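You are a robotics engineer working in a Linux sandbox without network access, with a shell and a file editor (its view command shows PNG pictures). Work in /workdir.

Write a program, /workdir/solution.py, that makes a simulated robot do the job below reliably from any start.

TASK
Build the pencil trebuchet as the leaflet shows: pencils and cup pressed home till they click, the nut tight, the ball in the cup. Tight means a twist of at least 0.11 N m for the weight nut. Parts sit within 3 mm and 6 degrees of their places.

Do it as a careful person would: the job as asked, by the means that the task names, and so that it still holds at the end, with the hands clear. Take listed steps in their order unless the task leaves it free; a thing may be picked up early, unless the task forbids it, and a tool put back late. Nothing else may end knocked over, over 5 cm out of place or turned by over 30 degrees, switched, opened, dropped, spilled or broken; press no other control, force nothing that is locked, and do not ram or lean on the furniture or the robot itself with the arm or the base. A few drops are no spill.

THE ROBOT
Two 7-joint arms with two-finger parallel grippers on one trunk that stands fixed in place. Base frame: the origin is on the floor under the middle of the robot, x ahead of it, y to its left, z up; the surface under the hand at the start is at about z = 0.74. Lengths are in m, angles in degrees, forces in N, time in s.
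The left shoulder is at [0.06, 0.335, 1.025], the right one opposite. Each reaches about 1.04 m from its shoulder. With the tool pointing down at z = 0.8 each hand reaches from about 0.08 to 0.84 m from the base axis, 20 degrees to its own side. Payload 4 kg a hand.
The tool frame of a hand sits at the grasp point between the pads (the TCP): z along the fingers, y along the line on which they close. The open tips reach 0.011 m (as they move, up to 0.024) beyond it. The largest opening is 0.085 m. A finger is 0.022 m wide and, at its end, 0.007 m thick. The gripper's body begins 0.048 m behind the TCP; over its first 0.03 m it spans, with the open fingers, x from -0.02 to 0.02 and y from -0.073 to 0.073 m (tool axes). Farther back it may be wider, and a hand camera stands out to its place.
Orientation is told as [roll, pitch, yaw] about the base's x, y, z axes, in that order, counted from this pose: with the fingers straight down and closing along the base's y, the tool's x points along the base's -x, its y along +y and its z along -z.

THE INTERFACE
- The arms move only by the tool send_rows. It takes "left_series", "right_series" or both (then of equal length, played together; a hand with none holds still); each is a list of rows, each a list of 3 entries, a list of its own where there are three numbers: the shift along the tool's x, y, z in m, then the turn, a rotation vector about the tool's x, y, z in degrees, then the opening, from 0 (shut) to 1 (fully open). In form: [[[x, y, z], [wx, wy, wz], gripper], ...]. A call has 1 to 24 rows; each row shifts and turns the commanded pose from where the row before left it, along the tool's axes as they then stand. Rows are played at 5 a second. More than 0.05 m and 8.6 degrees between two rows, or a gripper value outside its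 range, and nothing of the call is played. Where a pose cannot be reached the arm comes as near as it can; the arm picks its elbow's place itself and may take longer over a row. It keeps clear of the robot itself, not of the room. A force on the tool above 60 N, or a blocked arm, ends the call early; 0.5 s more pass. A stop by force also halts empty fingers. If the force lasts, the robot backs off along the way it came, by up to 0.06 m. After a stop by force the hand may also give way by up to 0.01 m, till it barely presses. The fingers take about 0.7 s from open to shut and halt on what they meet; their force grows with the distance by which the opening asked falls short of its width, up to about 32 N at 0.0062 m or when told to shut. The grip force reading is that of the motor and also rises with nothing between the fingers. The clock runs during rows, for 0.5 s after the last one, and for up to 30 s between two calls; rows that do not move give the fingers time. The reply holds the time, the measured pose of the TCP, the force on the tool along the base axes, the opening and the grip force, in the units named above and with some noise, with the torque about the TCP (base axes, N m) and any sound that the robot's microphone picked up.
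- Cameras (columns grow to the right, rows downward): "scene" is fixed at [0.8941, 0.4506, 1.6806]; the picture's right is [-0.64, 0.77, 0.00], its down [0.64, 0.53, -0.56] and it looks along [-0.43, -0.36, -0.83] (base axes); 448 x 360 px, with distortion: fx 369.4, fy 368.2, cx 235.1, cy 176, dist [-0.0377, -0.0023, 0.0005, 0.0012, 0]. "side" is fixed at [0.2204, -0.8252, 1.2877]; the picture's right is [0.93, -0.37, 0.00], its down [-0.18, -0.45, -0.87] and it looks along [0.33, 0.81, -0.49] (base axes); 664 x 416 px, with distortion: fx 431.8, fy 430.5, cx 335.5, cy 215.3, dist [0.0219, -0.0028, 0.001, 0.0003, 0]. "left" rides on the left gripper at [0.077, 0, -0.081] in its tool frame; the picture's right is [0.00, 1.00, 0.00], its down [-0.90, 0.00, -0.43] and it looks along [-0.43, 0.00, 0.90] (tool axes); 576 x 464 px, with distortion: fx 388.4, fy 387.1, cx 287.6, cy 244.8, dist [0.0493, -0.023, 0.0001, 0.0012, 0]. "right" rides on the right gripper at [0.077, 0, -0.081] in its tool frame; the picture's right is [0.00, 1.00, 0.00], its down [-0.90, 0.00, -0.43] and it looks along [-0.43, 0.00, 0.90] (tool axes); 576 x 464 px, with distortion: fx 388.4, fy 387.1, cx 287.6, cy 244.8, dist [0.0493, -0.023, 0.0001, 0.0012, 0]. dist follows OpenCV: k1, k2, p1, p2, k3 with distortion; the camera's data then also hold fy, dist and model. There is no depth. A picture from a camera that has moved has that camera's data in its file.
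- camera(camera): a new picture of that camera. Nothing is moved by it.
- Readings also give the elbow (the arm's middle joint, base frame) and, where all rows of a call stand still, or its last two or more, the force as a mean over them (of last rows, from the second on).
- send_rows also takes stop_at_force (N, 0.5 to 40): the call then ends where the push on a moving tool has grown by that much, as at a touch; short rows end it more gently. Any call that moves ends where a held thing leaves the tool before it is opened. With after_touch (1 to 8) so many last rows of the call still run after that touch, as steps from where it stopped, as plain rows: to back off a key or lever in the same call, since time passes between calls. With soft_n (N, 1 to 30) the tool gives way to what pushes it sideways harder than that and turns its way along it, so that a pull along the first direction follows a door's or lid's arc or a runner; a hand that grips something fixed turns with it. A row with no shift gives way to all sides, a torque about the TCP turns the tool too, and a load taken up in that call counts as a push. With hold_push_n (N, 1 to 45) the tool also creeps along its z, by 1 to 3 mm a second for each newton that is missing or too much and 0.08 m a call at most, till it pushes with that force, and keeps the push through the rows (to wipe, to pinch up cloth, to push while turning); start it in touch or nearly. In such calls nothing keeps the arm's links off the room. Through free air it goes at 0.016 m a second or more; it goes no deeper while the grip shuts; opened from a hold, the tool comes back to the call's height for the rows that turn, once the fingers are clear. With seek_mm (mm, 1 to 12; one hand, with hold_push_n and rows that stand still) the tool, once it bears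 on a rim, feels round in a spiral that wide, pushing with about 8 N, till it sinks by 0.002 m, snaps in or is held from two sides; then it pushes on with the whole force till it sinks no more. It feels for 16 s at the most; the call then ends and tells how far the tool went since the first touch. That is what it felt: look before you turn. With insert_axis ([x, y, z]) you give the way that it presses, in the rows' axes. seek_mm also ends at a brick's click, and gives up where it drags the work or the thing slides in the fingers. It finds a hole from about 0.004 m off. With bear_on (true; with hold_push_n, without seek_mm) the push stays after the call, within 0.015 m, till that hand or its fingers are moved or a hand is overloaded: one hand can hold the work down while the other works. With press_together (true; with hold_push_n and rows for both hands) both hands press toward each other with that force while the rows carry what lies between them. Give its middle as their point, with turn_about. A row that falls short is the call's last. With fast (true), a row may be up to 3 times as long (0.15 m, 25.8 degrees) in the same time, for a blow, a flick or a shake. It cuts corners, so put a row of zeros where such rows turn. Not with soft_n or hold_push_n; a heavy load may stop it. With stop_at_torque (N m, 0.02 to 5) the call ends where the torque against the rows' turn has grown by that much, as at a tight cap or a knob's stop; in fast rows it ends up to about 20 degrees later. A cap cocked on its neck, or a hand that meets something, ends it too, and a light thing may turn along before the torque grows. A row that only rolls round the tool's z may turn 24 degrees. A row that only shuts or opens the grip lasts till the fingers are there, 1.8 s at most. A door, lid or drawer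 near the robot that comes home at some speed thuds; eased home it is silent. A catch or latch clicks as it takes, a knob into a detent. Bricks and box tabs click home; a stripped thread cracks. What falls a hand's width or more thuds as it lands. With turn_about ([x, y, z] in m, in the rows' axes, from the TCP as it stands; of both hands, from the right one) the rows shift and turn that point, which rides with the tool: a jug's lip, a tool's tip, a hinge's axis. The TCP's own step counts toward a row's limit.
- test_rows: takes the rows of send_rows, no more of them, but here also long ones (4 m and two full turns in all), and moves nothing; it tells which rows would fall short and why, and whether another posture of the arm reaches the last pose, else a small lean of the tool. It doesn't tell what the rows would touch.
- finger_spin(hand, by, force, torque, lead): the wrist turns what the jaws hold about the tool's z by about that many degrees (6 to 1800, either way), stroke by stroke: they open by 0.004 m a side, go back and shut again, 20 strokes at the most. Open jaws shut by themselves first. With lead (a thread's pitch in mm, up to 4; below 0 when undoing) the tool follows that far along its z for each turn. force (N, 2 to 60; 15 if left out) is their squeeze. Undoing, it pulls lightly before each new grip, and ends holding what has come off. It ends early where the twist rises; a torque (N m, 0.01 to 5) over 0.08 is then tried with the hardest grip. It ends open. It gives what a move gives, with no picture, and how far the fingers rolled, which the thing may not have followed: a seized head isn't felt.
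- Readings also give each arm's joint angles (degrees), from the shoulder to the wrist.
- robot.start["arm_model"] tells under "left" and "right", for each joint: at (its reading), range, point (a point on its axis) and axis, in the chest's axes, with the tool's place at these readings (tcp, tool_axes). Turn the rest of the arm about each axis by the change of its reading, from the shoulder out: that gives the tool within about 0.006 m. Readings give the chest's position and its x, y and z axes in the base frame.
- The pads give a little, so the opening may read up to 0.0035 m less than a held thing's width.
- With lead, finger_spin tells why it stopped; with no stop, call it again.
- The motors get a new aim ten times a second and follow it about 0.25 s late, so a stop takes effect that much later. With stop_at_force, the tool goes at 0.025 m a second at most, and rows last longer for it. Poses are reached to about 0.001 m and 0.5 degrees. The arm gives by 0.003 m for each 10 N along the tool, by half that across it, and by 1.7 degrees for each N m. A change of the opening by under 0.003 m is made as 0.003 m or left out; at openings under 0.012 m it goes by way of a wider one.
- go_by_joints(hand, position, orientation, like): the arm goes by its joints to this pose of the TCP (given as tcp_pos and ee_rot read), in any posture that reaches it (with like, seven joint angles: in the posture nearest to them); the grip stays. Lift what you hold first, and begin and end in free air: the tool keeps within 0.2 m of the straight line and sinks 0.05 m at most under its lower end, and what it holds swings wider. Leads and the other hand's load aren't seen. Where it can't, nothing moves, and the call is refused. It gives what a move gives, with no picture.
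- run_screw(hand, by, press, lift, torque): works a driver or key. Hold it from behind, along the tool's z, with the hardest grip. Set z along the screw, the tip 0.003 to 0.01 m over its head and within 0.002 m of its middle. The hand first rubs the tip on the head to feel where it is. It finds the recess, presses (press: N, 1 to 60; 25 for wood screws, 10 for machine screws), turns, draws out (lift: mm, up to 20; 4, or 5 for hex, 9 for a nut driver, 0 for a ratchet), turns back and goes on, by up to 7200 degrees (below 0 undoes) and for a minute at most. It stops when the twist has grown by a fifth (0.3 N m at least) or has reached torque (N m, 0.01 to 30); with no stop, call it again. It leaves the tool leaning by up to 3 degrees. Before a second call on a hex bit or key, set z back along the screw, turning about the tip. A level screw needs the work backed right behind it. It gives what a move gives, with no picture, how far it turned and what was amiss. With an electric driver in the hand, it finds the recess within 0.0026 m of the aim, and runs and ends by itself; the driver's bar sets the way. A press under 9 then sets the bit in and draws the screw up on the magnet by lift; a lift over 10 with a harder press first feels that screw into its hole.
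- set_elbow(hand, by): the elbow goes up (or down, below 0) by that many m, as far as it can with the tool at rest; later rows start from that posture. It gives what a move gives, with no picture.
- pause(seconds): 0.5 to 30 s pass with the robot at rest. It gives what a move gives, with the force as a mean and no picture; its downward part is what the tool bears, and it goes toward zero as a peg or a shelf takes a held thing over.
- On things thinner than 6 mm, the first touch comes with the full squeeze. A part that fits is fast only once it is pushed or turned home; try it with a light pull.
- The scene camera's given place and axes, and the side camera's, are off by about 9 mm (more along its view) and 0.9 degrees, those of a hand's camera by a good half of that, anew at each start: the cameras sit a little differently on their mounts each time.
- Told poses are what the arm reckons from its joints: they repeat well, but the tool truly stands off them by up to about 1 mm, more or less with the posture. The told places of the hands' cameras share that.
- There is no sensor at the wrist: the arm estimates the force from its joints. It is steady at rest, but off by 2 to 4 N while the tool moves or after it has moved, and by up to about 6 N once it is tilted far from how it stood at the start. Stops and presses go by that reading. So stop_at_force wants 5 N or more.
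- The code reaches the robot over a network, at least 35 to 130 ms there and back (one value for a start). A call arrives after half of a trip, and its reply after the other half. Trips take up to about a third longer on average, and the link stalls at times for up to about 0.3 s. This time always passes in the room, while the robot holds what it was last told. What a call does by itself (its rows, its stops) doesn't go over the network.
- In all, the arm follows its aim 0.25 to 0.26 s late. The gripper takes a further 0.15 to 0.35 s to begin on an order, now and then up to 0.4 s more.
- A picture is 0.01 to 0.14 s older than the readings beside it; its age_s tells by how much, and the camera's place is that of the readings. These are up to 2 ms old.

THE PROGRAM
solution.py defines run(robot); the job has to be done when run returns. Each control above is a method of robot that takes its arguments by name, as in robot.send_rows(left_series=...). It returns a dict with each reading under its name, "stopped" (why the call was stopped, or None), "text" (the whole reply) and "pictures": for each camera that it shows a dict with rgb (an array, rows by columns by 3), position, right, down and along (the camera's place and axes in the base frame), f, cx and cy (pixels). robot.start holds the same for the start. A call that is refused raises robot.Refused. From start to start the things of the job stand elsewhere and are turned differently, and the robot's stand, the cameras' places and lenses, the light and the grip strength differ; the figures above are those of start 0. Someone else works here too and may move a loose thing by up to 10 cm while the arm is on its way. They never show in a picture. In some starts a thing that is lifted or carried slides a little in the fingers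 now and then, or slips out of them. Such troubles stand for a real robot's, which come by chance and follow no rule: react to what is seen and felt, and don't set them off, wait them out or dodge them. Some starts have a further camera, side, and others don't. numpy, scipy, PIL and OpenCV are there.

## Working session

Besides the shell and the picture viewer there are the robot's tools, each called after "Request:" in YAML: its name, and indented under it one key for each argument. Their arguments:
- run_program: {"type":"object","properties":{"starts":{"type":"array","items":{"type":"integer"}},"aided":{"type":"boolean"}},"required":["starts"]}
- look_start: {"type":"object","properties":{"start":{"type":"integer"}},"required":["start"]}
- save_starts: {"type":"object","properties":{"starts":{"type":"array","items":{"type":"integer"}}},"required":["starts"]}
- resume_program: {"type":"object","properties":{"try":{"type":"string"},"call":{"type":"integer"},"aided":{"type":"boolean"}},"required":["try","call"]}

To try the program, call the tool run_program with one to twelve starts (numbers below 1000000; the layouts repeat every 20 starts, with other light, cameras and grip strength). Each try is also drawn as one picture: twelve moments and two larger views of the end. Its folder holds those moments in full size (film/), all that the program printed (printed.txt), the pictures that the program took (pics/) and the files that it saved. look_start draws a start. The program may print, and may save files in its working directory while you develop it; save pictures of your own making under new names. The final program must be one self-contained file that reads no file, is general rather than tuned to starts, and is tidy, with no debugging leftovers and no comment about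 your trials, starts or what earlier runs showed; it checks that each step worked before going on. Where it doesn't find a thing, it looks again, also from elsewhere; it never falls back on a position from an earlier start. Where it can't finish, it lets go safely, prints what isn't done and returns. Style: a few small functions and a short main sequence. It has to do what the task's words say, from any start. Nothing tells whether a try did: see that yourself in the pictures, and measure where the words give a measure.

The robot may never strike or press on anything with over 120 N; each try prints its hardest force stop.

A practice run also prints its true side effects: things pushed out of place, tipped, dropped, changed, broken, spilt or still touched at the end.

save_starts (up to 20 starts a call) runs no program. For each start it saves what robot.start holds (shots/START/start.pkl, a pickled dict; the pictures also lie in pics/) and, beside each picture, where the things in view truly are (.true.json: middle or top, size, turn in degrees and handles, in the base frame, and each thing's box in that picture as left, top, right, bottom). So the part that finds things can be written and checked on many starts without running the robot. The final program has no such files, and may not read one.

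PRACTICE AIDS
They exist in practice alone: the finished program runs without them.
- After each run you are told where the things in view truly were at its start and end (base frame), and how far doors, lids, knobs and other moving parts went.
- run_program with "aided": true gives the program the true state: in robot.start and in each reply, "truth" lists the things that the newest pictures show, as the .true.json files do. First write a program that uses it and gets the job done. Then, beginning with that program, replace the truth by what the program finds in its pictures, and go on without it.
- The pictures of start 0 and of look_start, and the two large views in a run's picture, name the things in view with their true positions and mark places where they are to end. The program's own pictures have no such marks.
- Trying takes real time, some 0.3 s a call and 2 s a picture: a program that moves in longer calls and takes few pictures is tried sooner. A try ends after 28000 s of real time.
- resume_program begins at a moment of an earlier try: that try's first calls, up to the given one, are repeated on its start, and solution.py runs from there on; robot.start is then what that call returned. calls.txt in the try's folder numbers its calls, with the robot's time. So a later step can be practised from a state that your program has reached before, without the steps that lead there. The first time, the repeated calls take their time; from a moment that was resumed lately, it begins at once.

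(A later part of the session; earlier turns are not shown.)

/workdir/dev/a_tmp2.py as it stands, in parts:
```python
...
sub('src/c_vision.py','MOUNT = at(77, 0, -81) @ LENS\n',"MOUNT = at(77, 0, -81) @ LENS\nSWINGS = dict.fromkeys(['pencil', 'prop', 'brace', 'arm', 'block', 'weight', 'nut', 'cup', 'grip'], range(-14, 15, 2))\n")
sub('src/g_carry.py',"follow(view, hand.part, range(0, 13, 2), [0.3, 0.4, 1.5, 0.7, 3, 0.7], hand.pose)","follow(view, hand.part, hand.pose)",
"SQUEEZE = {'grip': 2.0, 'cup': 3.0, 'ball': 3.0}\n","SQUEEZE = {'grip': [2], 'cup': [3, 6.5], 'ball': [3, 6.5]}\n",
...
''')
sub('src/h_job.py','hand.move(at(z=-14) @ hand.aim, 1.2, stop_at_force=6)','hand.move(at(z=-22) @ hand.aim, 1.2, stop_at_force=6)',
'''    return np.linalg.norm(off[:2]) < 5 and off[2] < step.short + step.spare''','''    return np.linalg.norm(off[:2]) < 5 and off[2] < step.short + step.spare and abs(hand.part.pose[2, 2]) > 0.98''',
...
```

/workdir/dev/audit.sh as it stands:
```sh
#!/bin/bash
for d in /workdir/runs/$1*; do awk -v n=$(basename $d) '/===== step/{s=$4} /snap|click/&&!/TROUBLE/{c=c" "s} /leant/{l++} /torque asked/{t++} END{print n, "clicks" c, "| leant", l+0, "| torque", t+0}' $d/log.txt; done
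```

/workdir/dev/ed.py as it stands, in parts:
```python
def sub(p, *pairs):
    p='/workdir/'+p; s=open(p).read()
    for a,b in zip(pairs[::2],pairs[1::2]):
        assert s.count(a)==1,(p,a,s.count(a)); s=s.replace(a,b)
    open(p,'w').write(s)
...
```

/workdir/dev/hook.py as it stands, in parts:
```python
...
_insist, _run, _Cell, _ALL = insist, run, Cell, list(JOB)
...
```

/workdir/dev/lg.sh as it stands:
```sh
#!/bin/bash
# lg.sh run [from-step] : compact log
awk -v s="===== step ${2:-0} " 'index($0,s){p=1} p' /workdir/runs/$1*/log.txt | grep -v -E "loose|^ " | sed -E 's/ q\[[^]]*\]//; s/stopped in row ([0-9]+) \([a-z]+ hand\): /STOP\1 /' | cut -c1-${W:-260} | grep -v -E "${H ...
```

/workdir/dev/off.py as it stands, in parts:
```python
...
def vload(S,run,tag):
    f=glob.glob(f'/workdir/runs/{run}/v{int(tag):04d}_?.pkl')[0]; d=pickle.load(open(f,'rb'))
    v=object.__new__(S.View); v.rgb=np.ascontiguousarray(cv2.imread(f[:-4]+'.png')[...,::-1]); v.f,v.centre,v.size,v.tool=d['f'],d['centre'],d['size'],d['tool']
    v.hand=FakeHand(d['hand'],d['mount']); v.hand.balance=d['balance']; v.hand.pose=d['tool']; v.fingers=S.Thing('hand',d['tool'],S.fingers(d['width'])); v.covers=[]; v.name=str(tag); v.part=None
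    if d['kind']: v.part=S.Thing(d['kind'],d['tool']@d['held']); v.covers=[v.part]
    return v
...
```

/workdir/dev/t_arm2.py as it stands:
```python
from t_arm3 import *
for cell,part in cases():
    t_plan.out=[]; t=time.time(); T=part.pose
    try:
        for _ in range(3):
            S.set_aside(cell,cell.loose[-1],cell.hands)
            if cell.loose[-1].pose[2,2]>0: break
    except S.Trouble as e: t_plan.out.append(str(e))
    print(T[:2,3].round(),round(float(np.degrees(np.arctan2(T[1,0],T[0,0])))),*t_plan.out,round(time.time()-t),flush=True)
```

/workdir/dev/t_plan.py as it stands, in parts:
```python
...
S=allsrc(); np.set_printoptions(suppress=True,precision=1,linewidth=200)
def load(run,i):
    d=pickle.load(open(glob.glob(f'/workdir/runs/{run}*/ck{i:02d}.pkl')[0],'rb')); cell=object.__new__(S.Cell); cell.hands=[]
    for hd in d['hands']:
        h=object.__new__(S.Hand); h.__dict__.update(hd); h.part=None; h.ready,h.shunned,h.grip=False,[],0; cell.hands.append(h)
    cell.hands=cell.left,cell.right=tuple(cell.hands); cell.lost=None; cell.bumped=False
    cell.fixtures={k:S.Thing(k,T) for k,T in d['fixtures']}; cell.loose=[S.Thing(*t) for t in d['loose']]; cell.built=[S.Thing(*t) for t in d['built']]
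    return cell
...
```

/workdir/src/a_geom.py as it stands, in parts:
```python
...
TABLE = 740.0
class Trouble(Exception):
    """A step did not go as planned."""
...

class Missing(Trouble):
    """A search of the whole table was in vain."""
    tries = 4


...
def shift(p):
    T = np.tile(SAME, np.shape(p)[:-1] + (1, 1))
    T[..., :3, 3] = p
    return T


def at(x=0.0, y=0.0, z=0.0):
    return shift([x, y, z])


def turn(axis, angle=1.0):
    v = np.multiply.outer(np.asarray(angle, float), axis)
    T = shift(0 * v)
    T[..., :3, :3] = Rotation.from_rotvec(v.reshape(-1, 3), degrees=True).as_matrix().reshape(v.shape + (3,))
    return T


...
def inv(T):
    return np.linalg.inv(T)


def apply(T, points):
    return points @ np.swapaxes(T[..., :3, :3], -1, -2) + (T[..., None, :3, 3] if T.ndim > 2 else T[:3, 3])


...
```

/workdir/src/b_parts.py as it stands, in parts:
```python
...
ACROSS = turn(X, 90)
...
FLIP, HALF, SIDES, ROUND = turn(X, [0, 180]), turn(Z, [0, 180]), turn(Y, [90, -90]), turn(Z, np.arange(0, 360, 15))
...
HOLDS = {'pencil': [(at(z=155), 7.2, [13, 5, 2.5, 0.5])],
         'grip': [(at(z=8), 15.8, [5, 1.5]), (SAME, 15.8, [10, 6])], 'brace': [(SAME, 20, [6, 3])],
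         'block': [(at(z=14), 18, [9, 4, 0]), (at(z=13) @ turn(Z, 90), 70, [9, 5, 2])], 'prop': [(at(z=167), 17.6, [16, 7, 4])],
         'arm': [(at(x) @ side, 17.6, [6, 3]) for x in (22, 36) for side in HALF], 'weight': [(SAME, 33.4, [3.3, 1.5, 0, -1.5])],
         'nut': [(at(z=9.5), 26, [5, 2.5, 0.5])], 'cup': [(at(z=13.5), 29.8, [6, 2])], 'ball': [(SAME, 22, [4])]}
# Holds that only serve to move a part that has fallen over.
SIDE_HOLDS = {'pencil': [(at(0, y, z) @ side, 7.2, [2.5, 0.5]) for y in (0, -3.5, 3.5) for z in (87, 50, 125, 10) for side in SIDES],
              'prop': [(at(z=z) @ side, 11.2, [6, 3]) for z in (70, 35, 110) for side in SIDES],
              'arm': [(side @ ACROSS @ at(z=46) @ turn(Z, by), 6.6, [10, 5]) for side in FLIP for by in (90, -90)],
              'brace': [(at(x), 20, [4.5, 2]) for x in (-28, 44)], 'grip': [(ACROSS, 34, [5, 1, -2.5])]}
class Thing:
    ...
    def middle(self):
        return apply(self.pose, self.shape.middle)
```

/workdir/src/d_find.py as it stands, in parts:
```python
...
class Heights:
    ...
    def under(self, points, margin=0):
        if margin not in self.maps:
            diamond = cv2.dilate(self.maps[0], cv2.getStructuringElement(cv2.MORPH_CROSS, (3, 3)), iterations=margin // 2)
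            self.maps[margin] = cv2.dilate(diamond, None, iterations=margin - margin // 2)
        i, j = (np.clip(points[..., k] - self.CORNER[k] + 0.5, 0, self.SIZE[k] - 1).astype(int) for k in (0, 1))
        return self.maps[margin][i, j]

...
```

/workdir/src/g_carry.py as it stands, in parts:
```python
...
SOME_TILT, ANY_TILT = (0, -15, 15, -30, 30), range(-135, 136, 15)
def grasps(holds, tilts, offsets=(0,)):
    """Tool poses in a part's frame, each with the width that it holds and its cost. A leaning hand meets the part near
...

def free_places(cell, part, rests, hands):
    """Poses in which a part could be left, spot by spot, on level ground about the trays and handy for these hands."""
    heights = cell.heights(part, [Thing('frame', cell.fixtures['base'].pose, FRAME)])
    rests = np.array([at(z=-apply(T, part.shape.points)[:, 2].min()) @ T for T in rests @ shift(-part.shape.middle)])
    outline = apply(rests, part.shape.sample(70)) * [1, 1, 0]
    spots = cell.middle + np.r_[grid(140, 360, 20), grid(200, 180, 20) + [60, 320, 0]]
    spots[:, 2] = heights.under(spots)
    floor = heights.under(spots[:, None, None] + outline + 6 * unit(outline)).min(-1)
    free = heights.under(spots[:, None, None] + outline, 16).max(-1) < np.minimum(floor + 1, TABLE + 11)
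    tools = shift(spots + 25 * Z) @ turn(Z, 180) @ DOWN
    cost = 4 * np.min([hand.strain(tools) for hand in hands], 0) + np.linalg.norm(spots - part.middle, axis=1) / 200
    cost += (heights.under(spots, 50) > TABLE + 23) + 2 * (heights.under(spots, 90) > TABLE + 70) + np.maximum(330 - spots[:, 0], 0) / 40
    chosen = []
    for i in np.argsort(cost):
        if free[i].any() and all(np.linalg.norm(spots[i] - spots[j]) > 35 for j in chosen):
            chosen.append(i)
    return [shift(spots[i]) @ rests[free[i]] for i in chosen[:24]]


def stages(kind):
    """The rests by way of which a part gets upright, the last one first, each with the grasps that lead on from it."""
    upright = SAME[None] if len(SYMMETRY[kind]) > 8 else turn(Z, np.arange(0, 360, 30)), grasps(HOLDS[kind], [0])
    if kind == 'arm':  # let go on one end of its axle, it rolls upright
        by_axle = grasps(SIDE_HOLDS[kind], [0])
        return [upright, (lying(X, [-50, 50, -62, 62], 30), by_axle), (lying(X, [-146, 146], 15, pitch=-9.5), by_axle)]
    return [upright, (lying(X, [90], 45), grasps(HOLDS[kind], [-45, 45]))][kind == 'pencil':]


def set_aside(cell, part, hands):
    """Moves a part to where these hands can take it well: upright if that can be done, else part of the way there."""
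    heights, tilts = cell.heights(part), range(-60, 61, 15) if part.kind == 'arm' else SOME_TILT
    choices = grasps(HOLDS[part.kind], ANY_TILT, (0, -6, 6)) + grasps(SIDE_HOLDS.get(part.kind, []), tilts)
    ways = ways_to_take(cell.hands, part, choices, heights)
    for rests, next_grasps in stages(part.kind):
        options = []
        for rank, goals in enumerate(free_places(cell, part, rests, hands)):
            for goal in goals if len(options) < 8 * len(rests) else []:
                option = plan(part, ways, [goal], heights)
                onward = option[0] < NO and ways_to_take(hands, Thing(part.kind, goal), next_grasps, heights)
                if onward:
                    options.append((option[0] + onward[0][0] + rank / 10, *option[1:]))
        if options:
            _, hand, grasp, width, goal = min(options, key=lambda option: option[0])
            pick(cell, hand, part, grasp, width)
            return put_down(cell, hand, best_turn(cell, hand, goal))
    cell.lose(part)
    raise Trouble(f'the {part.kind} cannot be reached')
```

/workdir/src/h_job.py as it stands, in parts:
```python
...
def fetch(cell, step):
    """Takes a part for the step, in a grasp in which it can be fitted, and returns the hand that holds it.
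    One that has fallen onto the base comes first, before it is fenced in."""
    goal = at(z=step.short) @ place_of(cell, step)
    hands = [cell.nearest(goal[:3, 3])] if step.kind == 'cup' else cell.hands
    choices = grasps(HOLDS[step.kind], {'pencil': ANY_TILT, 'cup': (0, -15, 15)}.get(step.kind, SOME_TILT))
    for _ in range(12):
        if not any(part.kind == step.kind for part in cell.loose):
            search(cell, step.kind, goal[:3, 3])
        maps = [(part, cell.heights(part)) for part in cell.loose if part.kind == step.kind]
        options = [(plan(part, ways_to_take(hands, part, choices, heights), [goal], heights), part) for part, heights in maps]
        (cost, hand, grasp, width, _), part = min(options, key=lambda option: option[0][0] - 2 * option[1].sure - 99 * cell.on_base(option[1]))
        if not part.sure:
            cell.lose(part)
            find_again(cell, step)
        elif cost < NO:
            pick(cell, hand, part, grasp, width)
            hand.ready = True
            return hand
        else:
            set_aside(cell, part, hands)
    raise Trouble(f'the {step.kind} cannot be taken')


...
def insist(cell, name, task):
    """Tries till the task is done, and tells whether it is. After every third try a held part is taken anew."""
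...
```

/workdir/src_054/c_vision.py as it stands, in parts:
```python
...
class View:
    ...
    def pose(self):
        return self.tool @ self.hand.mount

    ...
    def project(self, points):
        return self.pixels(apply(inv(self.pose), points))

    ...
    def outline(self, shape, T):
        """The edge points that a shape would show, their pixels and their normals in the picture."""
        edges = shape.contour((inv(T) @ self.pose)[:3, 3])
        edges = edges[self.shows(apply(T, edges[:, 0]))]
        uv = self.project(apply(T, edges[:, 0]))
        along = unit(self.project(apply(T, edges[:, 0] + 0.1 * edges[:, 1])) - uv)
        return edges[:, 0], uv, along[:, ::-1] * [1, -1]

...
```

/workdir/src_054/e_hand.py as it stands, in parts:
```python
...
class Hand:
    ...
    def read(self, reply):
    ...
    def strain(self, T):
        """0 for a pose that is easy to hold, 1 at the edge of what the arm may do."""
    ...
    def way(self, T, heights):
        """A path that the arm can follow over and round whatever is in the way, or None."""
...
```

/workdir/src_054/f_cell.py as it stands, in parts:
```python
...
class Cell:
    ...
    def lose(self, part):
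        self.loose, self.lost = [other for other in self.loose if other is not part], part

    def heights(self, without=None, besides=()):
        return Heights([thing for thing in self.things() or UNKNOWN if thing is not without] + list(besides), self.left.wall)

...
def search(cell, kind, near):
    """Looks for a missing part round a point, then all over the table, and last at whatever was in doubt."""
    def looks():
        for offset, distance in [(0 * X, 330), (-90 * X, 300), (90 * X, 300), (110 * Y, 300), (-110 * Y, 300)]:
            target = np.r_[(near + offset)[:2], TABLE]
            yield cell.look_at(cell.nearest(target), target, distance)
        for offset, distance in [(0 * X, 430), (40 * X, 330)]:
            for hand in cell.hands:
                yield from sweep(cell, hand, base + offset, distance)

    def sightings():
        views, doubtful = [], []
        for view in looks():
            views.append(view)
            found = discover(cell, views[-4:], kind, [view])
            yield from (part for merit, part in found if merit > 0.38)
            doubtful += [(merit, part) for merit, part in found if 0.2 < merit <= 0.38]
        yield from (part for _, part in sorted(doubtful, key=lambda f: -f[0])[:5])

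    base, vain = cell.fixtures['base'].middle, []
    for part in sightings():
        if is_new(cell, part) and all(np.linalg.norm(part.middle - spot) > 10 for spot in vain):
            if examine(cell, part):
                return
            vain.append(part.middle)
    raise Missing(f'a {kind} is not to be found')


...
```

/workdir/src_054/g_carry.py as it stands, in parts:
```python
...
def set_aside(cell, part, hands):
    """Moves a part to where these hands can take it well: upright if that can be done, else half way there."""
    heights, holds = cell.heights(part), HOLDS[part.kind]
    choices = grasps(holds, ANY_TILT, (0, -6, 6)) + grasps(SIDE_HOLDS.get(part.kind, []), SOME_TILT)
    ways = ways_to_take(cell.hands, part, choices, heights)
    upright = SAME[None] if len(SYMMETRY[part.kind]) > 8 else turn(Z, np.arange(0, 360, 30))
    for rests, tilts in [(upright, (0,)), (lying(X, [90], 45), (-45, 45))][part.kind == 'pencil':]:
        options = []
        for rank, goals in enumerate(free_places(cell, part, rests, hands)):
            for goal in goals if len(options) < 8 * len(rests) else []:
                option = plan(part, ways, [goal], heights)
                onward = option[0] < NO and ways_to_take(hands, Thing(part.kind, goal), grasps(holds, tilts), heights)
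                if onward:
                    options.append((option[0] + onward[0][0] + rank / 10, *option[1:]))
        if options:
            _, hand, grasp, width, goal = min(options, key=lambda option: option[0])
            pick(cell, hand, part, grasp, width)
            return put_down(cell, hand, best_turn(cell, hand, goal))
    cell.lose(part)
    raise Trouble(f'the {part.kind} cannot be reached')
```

View /tmp/a.png

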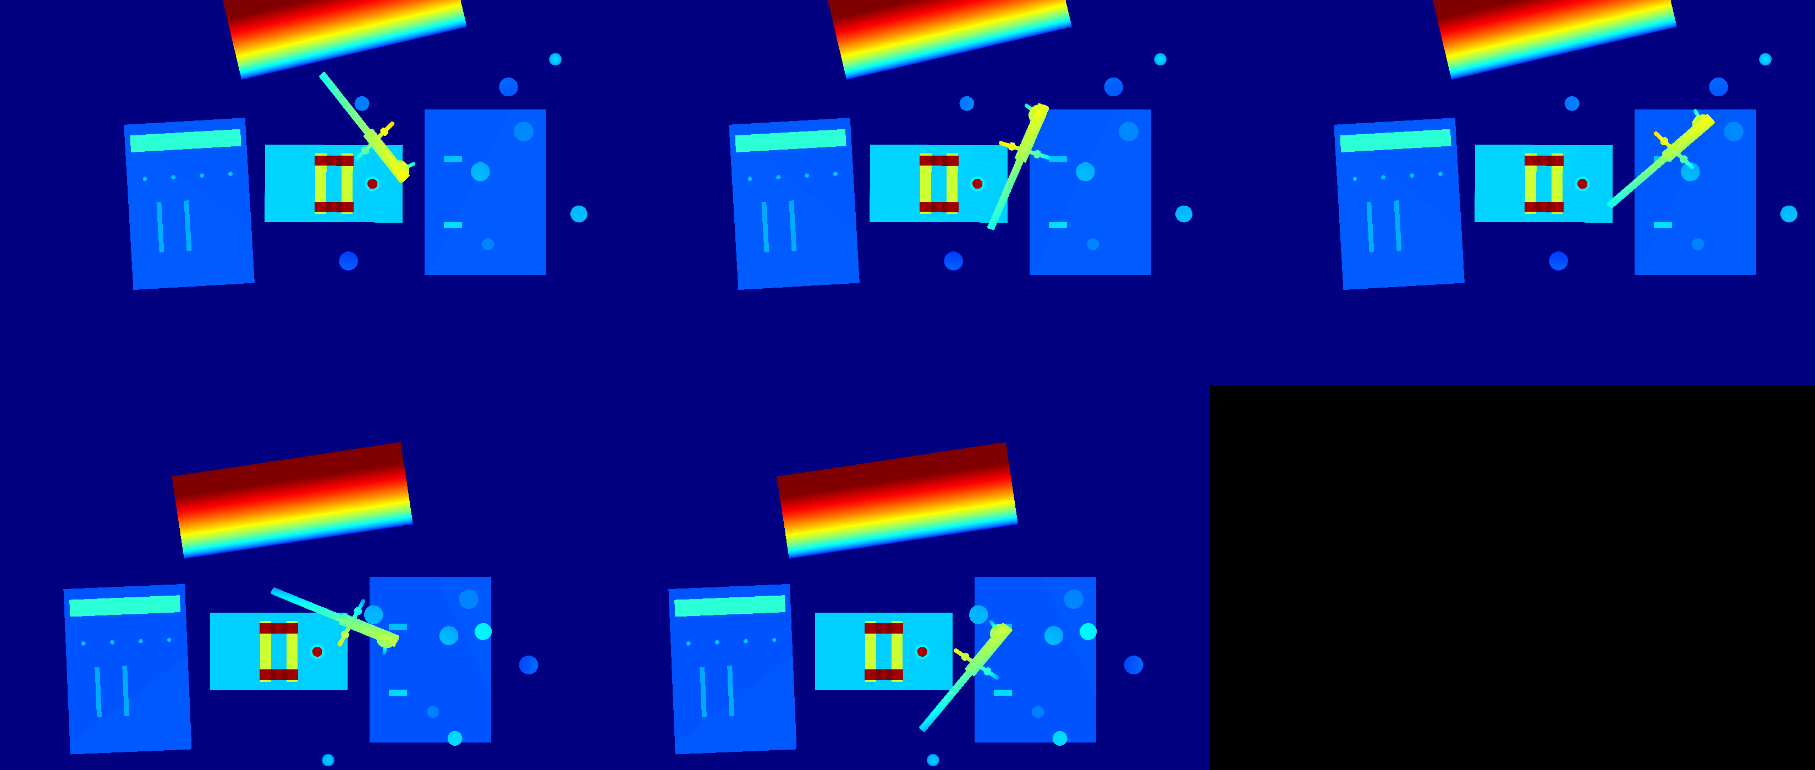

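```bash
cd /workdir/dev; cat > t_edge.py <<'E'
from t_plan import *
ims=[]
for run in ['054_start30003','054_start30104','054_start30205','054_start30306','054_start30710','054_start31016']:
    cell=load(run,0); m=cell.middle
    tags=[int(os.path.basename(f)[1:5]) for f in sorted(glob.glob(f'/workdir/runs/{run}/v*.pkl'))][:14]
    g=np.stack(np.meshgrid(np.arange(400,-330,-2.),np.arange(700,-700,-2.),indexing='ij'),-1); P=np.dstack([g+m[:2],740+0*g[...,0]]).reshape(-1,3)
    im=np.zeros((len(P),3),np.uint8); best=np.full(len(P),1e9)
    for n in tags:
        v=vload(S,run,n); v.hand.mount=(cell.left if v.hand.name=='left' else cell.right).mount
        uv=v.project(P); ok=((uv>0)&(uv<v.size-1)).all(1)&(uv[:,1]<300)&(S.apply(S.inv(v.pose),P)[:,2]>10); d=np.linalg.norm(P-v.pose[:3,3],axis=1); ok&=d<best; best[ok]=d[ok]
        im[ok]=v.rgb[uv[ok,1].astype(int),uv[ok,0].astype(int),::-1]
    im=im.reshape(*g.shape[:2],3).copy()
    for x in (-140,-205): im[int((400-x)/2),::4]=(255,0,255)
    for y in (620,-560): im[::4,int((700-y)/2)]=(255,0,255)
    ims.append(im)
cv2.imwrite('/tmp/a.png',np.vstack([np.hstack(ims[i:i+2]) for i in (0,2,4)]))
E
python3 t_edge.py
```

```text
(no output)
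```

View /tmp/a.png

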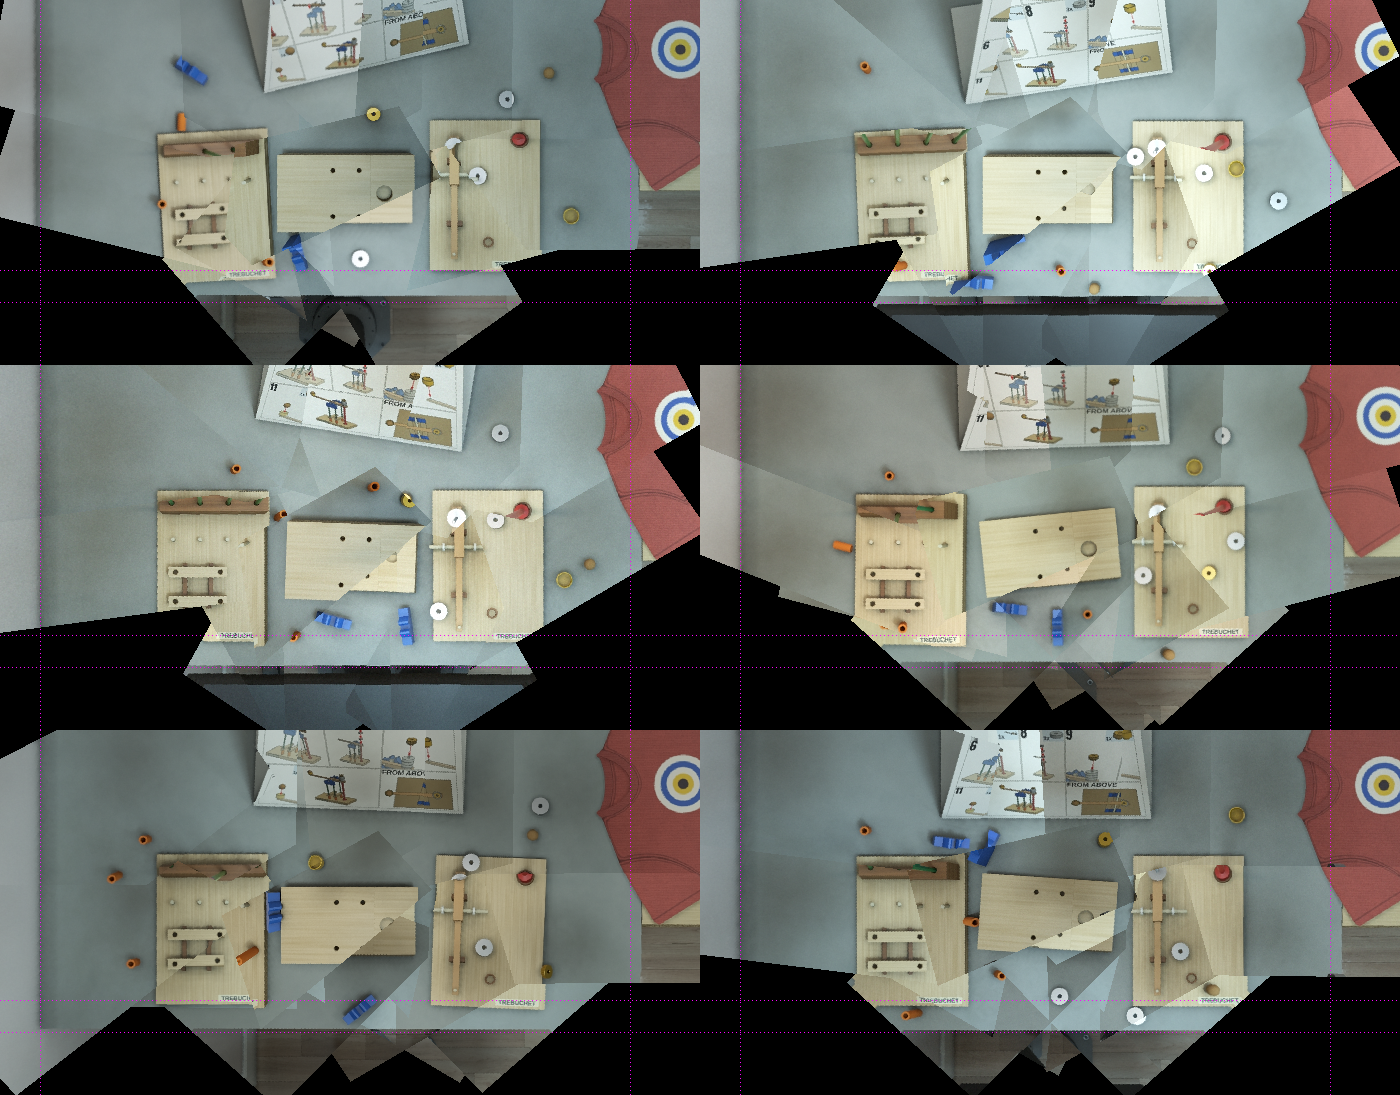

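```bash
cd /workdir/dev; python3 - <<'E'
from ed import *
sub('src/g_carry.py', "def free_places(cell, part, rests, hands):", "def free_places(cell, part, rests, *teams):",
"on level ground about the trays and handy for these hands.", "on level ground about the trays and handy for a hand of each team.",
"""    tools = shift(spots + 25 * Z)""", """    free &= spots[:, :1] + outline[..., 0].min(1) > cell.middle[0] - 190 + part.shape.radius / 5
    tools = shift(spots + 25 * Z)""",
"""    cost = 4 * np.min([hand.strain(tools) for hand in hands], 0) + np.linalg.norm(spots - part.middle, axis=1) / 200
    cost += (heights.under(spots, 50) > TABLE + 23) + 2 * (heights.under(spots, 90) > TABLE + 70) + np.maximum(330 - spots[:, 0], 0) / 40
""", """    cost = 4 * np.max([np.min([hand.strain(tools) for hand in hands], 0) for hands in teams], 0)
    cost += np.linalg.norm(spots - part.middle, axis=1) / 200 + np.maximum(330 - spots[:, 0], 0) / 40
    cost += (heights.under(spots, 50) > TABLE + 23) + 2 * (heights.under(spots, 90) > TABLE + 70)
""",
"    for rests, next_grasps in stages(part.kind):\n", "    for rests, next_grasps in stages(part.kind) if ways else []:\n",
"free_places(cell, part, rests, hands)):", "free_places(cell, part, rests, hands, {way[1] for way in ways})):",
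"by_axle = grasps(SIDE_HOLDS[kind], [0])", "by_axle = grasps(BY_AXLE, [0])")
sub('src/b_parts.py', "[(side @ ACROSS @ at(z=46) @ turn(Z, by), 6.6, [10, 5]) for side in FLIP for by in (90, -90)]", "BY_AXLE + [(point @ FLIP[1], *rest) for point, *rest in HOLDS['arm']]",
"SIDE_HOLDS = {", "BY_AXLE = [(side @ ACROSS @ at(z=46) @ turn(Z, by), 6.6, [10, 5]) for side in FLIP for by in (90, -90)]\nSIDE_HOLDS = {")
E
python3 t_arm2.py > /tmp/r1.txt & sleep 2; python3 - <<'E'
import sys; sys.path.insert(0,'/workdir/dev')
from ed import *
sub('src/g_carry.py', "    heights, tilts = cell.heights(part), range(-60, 61, 15) if part.kind == 'arm' else SOME_TILT\n", "    heights = cell.heights(part)\n", "grasps(SIDE_HOLDS.get(part.kind, []), tilts)", "grasps(SIDE_HOLDS.get(part.kind, []), SOME_TILT)")
E
python3 t_arm2.py > /tmp/r2.txt; wait; cat /tmp/r1.txt; echo; cat /tmp/r2.txt
```

```text
[ 608. -243.] 15 l14(0.7)@[ 575. -238.] >14(0.0)[700. 386.]t145 l57(0.0)@[700. 386.] >28(0.0)[700. 386.]t62 47
[ 643. -102.] -142 the arm cannot be reached 2
[ 626. -183.] -23 l51(0.8)@[ 604. -159.] >51(0.9)[480. 426.]t145 l57(0.3)@[480. 426.] >28(0.0)[560. 426.]t62 24
[ 626. -264.] -49 r28(1.0)@[ 617. -233.] >58(0.5)[740. 106.]t62 10
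[ 540. -210.] 10 r42(0.0)@[ 513. -228.] >42(0.3)[700. 126.]t145 l28(0.6)@[700. 126.] >58(0.0)[660. 406.]t62 26
[467. -60.] -112 r35(0.0)@[466. -27.] >35(0.0)[ 391. -228.]t145 r35(0.0)@[ 391. -228.] >35(0.0)[ 391. -228.]t145 r35(0.0)@[ 391. -228.] >35(0.0)[ 391. -228.]t145 160
[357. -44.] -171 l28(0.4)@[389. -52.] >58(0.7)[551. 512.]t62 17
[392. -96.] -40 l35(0.1)@[377. -66.] >35(0.8)[611. 432.]t145 l57(0.0)@[611. 432.] >28(0.0)[651. 432.]t62 43
[402. -77.] 116 l42(0.5)@[427. -98.] >43(0.0)[651. 392.]t62 19
[ 449. -128.] 141 l28(1.0)@[ 464. -158.] >58(0.0)[651. 472.]t62 17
[375. -66.] 30 r57(0.0)@[356. -92.] >28(0.9)[ 400. -208.]t62 9
[496. -30.] 86 r28(0.2)@[508. -60.] >28(0.0)[ 440. -188.]t145 r28(0.0)@[ 440. -188.] >58(0.0)[ 400. -208.]t62 37
[ 342. -129.] 54 r57(0.0)@[ 335. -161.] >28(0.9)[ 400. -208.]t62 8
[ 411. -159.] 33 r57(0.2)@[ 378. -164.] >28(0.6)[620. 212.]t62 23
[ 446. -137.] -118 r57(0.4)@[ 449. -104.] >28(0.9)[ 400. -208.]t62 22
[ 669. -123.] 38 l14(0.0) >14(0.0)[643. 516.]t145 l57(0.0)@[643. 516.] >28(0.0)[643. 556.]t62 16
[ 580. -109.] -137 l10(0.6) >10(0.0)[563. 516.]t145 l57(0.0)@[563. 516.] >28(0.0)[563. 556.]t62 27
[503. -43.] -26 l57(0.6)@[470. -41.] >28(0.0)[583. 536.]t62 6
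[ 674. -200.] -49 r38(0.0)@[ 664. -168.] >38(0.0)[423.  36.]t145 l57(0.9)@[423.  36.] >28(0.0)[583. 536.]t62 30
[ 672. -170.] -10 r57(0.0)@[ 640. -178.] >28(0.4)[ 543. -204.]t62 6

[ 608. -243.] 15 the arm cannot be reached 5
[ 643. -102.] -142 the arm cannot be reached 1
[ 626. -183.] -23 l51(0.8)@[ 604. -159.] >51(0.9)[480. 426.]t145 l57(0.3)@[480. 426.] >28(0.0)[560. 426.]t62 13
[ 626. -264.] -49 r28(1.0)@[ 617. -233.] >58(0.5)[740. 106.]t62 6
[ 540. -210.] 10 r42(0.0)@[ 513. -228.] >42(0.3)[700. 126.]t145 l28(0.6)@[700. 126.] >58(0.0)[660. 406.]t62 12
[467. -60.] -112 r35(0.0)@[466. -27.] >35(0.0)[ 391. -228.]t145 r35(0.0)@[ 391. -228.] >35(0.0)[ 391. -228.]t145 r35(0.0)@[ 391. -228.] >35(0.0)[ 391. -228.]t145 77
[357. -44.] -171 l28(0.4)@[389. -52.] >58(0.7)[551. 512.]t62 7
[392. -96.] -40 l35(0.1)@[377. -66.] >35(0.8)[611. 432.]t145 l57(0.0)@[611. 432.] >28(0.0)[651. 432.]t62 39
[402. -77.] 116 l42(0.5)@[427. -98.] >43(0.0)[651. 392.]t62 18
[ 449. -128.] 141 l28(1.0)@[ 464. -158.] >58(0.0)[651. 472.]t62 7
[375. -66.] 30 r57(0.0)@[356. -92.] >28(0.9)[ 400. -208.]t62 5
[496. -30.] 86 r28(0.2)@[508. -60.] >28(0.0)[ 440. -188.]t145 r28(0.0)@[ 440. -188.] >58(0.0)[ 400. -208.]t62 20
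[ 342. -129.] 54 r57(0.0)@[ 335. -161.] >28(0.9)[ 400. -208.]t62 4
[ 411. -159.] 33 r57(0.2)@[ 378. -164.] >28(0.6)[620. 212.]t62 19
[ 446. -137.] -118 r57(0.4)@[ 449. -104.] >28(0.9)[ 400. -208.]t62 13
[ 669. -123.] 38 the arm cannot be reached 5
[ 580. -109.] -137 r38(0.0)@[593. -79.] >38(0.0)[423.  36.]t145 l57(0.9)@[423.  36.] >28(0.0)[583. 536.]t62 22
[503. -43.] -26 l57(0.6)@[470. -41.] >28(0.0)[583. 536.]t62 3
[ 674. -200.] -49 r38(0.0)@[ 664. -168.] >38(0.0)[423.  36.]t145 l57(0.9)@[423.  36.] >28(0.0)[583. 536.]t62 18
[ 672. -170.] -10 r57(0.0)@[ 640. -178.] >28(0.4)[ 543. -204.]t62 3
```

```bash
cd /workdir/dev; python3 - <<'E'
from ed import *
sub('src/g_carry.py', """    heights = cell.heights(part)
    choices = grasps(HOLDS[part.kind], ANY_TILT, (0, -6, 6)) + grasps(SIDE_HOLDS.get(part.kind, []), SOME_TILT)""",
"""    heights, tilts = cell.heights(part), SOME_TILT + (-60, 60) * (part.kind == 'arm')
    choices = grasps(HOLDS[part.kind], ANY_TILT, (0, -6, 6)) + grasps(SIDE_HOLDS.get(part.kind, []), tilts)""")
sub('src/a_geom.py', '''class Missing(Trouble):
    """A search of the whole table was in vain."""''', '''class InVain(Trouble):
    """A long effort, such as a search of the whole table, has failed."""''')
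sub('src/f_cell.py', "raise Missing(", "raise InVain(")
sub('src/h_job.py', "raise Trouble(f'the {step.kind} cannot be taken')", "raise InVain(f'the {step.kind} cannot be taken')")
E
cat > e_arm.py <<'E'
def experiment(cell):
    _st['n'] = 622
    for h in cell.hands:
        h.read(h.robot.start); h.aim = h.pose; h.opening = h.width
    p = [p for p in cell.loose if p.kind == 'arm'][0]; cell.lose(p); p.pose = at(572, 25, 960) @ turn(Z, -67)
    for name, task in _ALL[14:]:
        if not insist(cell, name, task): break
    insist(cell, 'clear', clear_hands)
E
sed -n 618,626p ../runs/054_start30710/calls.txt | cut -c1-150; python3 mk.py ck=054_start30710/ck13 exp=e_arm.py
```

```text
618 938.8 s send_rows
619 939.5 s send_rows
620 940.7 s send_rows
621 941.5 s send_rows
622 942.8 s send_rows
623 943.3 s test_rows
624 945.2 s send_rows
625 947.0 s send_rows
626 948.0 s pause
call 598
1707 lines
```

Request:
resume_program:
  try: "054_start30710"
  call: 622

```text
start 30710: the program ran to its end; ended at 1848 s after 427 calls; force stops 0; side effects: none; picture: runs/055_start30710/film.png
truly, at the start (base frame, m): trebuchet base middle [0.565, 0.122, 0.751], turned -90.0 degrees; pencil grip middle [0.484, 0.55, 0.757], turned 131.0 degrees; pencil grip middle [0.512, 0.306, 0.766], turned 127.0 degrees; pencil grip middle [0.657, 0.586, 0.757], turned -137.0 degrees; pencil grip middle [0.729, 0.528, 0.757], turned -165.0 degrees; cross brace middle [0.538, 0.428, 0.762], turned 0.0 degrees; bearing block middle [0.59, 0.261, 0.76], turned 1.0 degrees; cross brace middle [0.483, 0.428, 0.762], turned 0.0 degrees; bearing block middle [0.39, 0.102, 0.759], turned 129.0 degrees; red prop middle [0.652, -0.229, 0.835], turned -92.0 degrees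; throwing arm middle [0.543, -0.095, 0.79], turned -2.0 degrees; steel weight middle [0.51, -0.145, 0.753], turned 101.0 degrees; steel weight middle [0.684, -0.119, 0.753], turned 87.0 degrees; steel weight middle [0.795, -0.258, 0.744], turned -140.0 degrees; cork ball middle [0.737, -0.243, 0.751], turned -137.0 degrees; green pencil middle [0.665, 0.476, 0.838], turned -90.0 degrees
truly, at the end (base frame, m): trebuchet base middle [0.565, 0.122, 0.751], turned -90.0 degrees; pencil grip middle [0.607, 0.146, 0.779], turned 49.0 degrees; pencil grip middle [0.523, 0.146, 0.779], turned 88.0 degrees; pencil grip middle [0.523, 0.098, 0.779], turned 177.0 degrees; pencil grip middle [0.607, 0.098, 0.779], turned 149.0 degrees; cross brace middle [0.565, 0.146, 0.801], turned 90.0 degrees; bearing block middle [0.607, 0.123, 0.923], turned -90.0 degrees; cross brace middle [0.565, 0.098, 0.801], turned 90.0 degrees; bearing block middle [0.523, 0.123, 0.923], turned 90.0 degrees; red prop middle [0.565, 0.053, 0.841], turned -61.0 degrees; throwing arm middle [0.565, 0.157, 0.955], turned -90.0 degrees; steel weight middle [0.565, 0.053, 0.946], turned -139.0 degrees; steel weight middle [0.565, 0.053, 0.955], turned 103.0 degrees; steel weight middle [0.565, 0.053, 0.964], turned -111.0 degrees; cork ball middle [0.562, 0.273, 0.955], turned -97.0 degrees; green pencil middle [0.607, 0.098, 0.834], turned -120.0 degrees
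While trying to fit the cup: the cup is not where it was.
While trying to fit the ball: a part slipped in the fingers.
step 21 calls 1049 t 1848.0 cpu 104
```

```bash
cd /workdir/dev; ./audit.sh 055; W=210 ./lg.sh 055_start30710 13 | grep -v set_ | head -40; ls ../runs/055_start30710/v06* ../runs/055_start30710/v07[0-3]*| grep png | xargs -n1 basename | tr '\n' ' '
```

```text
055_start30710 clicks 18 | leant 0 | torque 2
[622] ===== step 13 fit the arm cpu 1
[643] examine arm True [551.7 -144.4 752.9] z-axis [-39.7 22.8 -88.9] 
[651] locate 0651_l arm 1 merit 0.58 at [550.6 -143.9 752.7] d [-1.2 0.5 -0.3] rot [-0. 0. 0.5] 
[656] send l9 force=8 [512. -106.8 804.9] r[12.1 -48.4 -22.3] F[1.2 1.8 2.8] w14.9 g0.0 | 
[666] send l8 force=6 [660.9 552.4 847.1] r[-0.3 42.9 -90.2] F[-0.3 -1.7 1.8] w6.7 g28.7 | 
[667] send l3 force=6 [661.8 551.6 845.8] r[-0.2 43.1 -90.2] F[-0.6 -2.9 5.9] w6.7 g28.8 | 
[685] examine arm True [625.7 564.5 773.1] z-axis [2.8 6.2 99.8] 
[689] locate 0689_l arm 1 merit 0.82 at [625.6 564.2 773.1] d [-0.1 -0.3 0. ] rot [-0. -0. 0.] 
[693] send l9 force=8 [680.3 564.4 768.6] r[3.3 13.2 -178.9] F[0.1 0.3 0.2] w25.1 g0.1 | 
[700] follow 0700_l arm 1 merit 0.83 at [564.1 156.1 989.7] d [0.1 -0.1 -0.2] rot [-0.1 0.1 -0. ] 
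[700] locate 0700_l block 2 merit 0.71 at [565.3 122. 922.8] d [0.4 -0.4 0.1] rot [-0. 0. -0.1] 
[705] send l5 force=6 [565.8 101. 956.5] r[-0.2 14.9 89.6] F[0.2 -0.7 -0.1] w18.1 g29.0 | 
[706] send l5 force=6 [566.3 100.8 952.5] r[-0.4 15. 89.5] F[-0.3 -0.6 3.6] w18.1 g28.8 | 
[711] locate 0711_l block 2 merit 0.74 at [565.2 122.1 922.9] d [-0.1 0.2 0.1] rot [-0. 0. -0.1] 
[711] locate 0711_l arm 1 merit 0.81 at [566.6 155.6 956. ] d [1.2 -0.4 -0.5] rot [-0.1 -0. -0.1] 
[711] ===== step 14 fit the weight cpu 82
[717] locate 0717_r weight 1 merit 0.63 at [510.2 -144.5 754.1] d [-0. 0.1 0. ] rot [-0. 0. 0.] 
[719] send r9 force=8 [511.1 -143.9 776.6] r[0.6 -12. -149.2] F[-0.5 -0.4 2.6] w41.3 g0.0 | 
[727] follow 0727_r weight 1 merit 0.64 at [565.8 52.3 1013.1] d [-0. -0. 0.2] rot [-0.8 -1.2 0. ] 
[727] locate 0727_r arm 1 merit 0.72 at [566. 155. 955.8] d [-0.6 -0.7 -0.2] rot [0. -0. 0.] 
[731] send r13 force=6 [564.3 52.3 972.2] r[-0.1 -13.8 -30.4] F[-2.4 -0.4 -0.4] w32.4 g28.6 | 
[732] send r6 force=6 [564. 51.9 969.1] r[0.2 -13.8 -30.5] F[-1.9 0.5 4.6] w32.4 g28.9 | 
[737] locate 0737_r arm 1 merit 0.72 at [566.5 154.9 955.6] d [0.5 -0.1 -0.1] rot [0. -0. -0.1] 
[737] locate 0737_r weight 1 merit 0.53 at [566. 51.2 946.2] d [0.4 0.2 0.1] rot [-0. 0. 0.] 
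[737] ===== step 15 fit the weight cpu 84
[742] locate 0742_r weight 1 merit 0.79 at [683.5 -119.3 752.7] d [-0.1 -0.4 0. ] rot [-0. 0. -0.] 
[747] send r9 force=8 [683.3 -119.5 774. ] r[-0.8 0.2 -150.3] F[-1.3 -1. 3.4] w41.6 g0.0 | 
[753] follow 0753_r weight 1 merit 0.69 at [566.1 51.4 1012.9] d [-0. -0. 0.4] rot [0.1 -0.2 -0. ] 
[753] locate 0753_r arm 1 merit 0.81 at [566. 154.7 955.7] d [-0.5 -0.2 0. ] rot [0. 0. 0.] 
[758] send r10 force=6 [564.6 50.9 977.9] r[-0.1 0. -135.6] F[-2. -0.8 0.6] w34.0 g28.5 | 
[759] send r4 force=6 [564.7 51.1 975.7] r[-0.2 0.1 -135.6] F[-2.6 -0.9 3.5] w34.0 g28.3 | 
[764] locate 0764_r arm 1 merit 0.70 at [566. 155.3 955.5] d [-0. 0.6 -0.2] rot [0. 0. 0.2] 
[764] locate 0764_r weight 1 merit 0.76 at [564.6 51.3 954.5] d [-0.9 -0.1 -0.4] rot [0. 0. -0.] 
[764] ===== step 16 fit the weight cpu 86
[768] locate 0768_r weight 1 merit 0.80 at [794.6 -258. 743.6] d [-0.1 0.1 0. ] rot [-0. 0. -0.1] 
[773] send r9 force=8 [790.8 -258.5 767.8] r[2. 17.8 -148.4] F[-1.8 -0.6 2. ] w42.1 g0.1 | 
[779] follow 0779_r weight 1 merit 0.65 at [565.8 52.4 1012.6] d [0.3 0.5 0.2] rot [-0.9 0.6 -0. ] 
[779] locate 0779_r arm 1 merit 0.72 at [566.4 155.1 955.5] d [0.5 -0.2 0. ] rot [-0. -0. -0.2] 
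[784] send r8 force=6 [565.3 49.5 991.2] r[0. 16.3 -120. ] F[-1.4 -3.2 2.4] w33.5 g28.6 | 
[785] send r5 force=6 [565.2 49.7 988.3] r[0. 16.4 -120. ] F[-1. -2.4 4.8] w33.5 g28.3 | 
v0630_r.png v0634_r.png v0638_r.png v0643_r.png v0651_l.png v0675_l.png v0680_l.png v0685_l.png v0689_l.png v0700_l.png v0711_l.png v0717_r.png v0727_r.png v0737_r.png 
```

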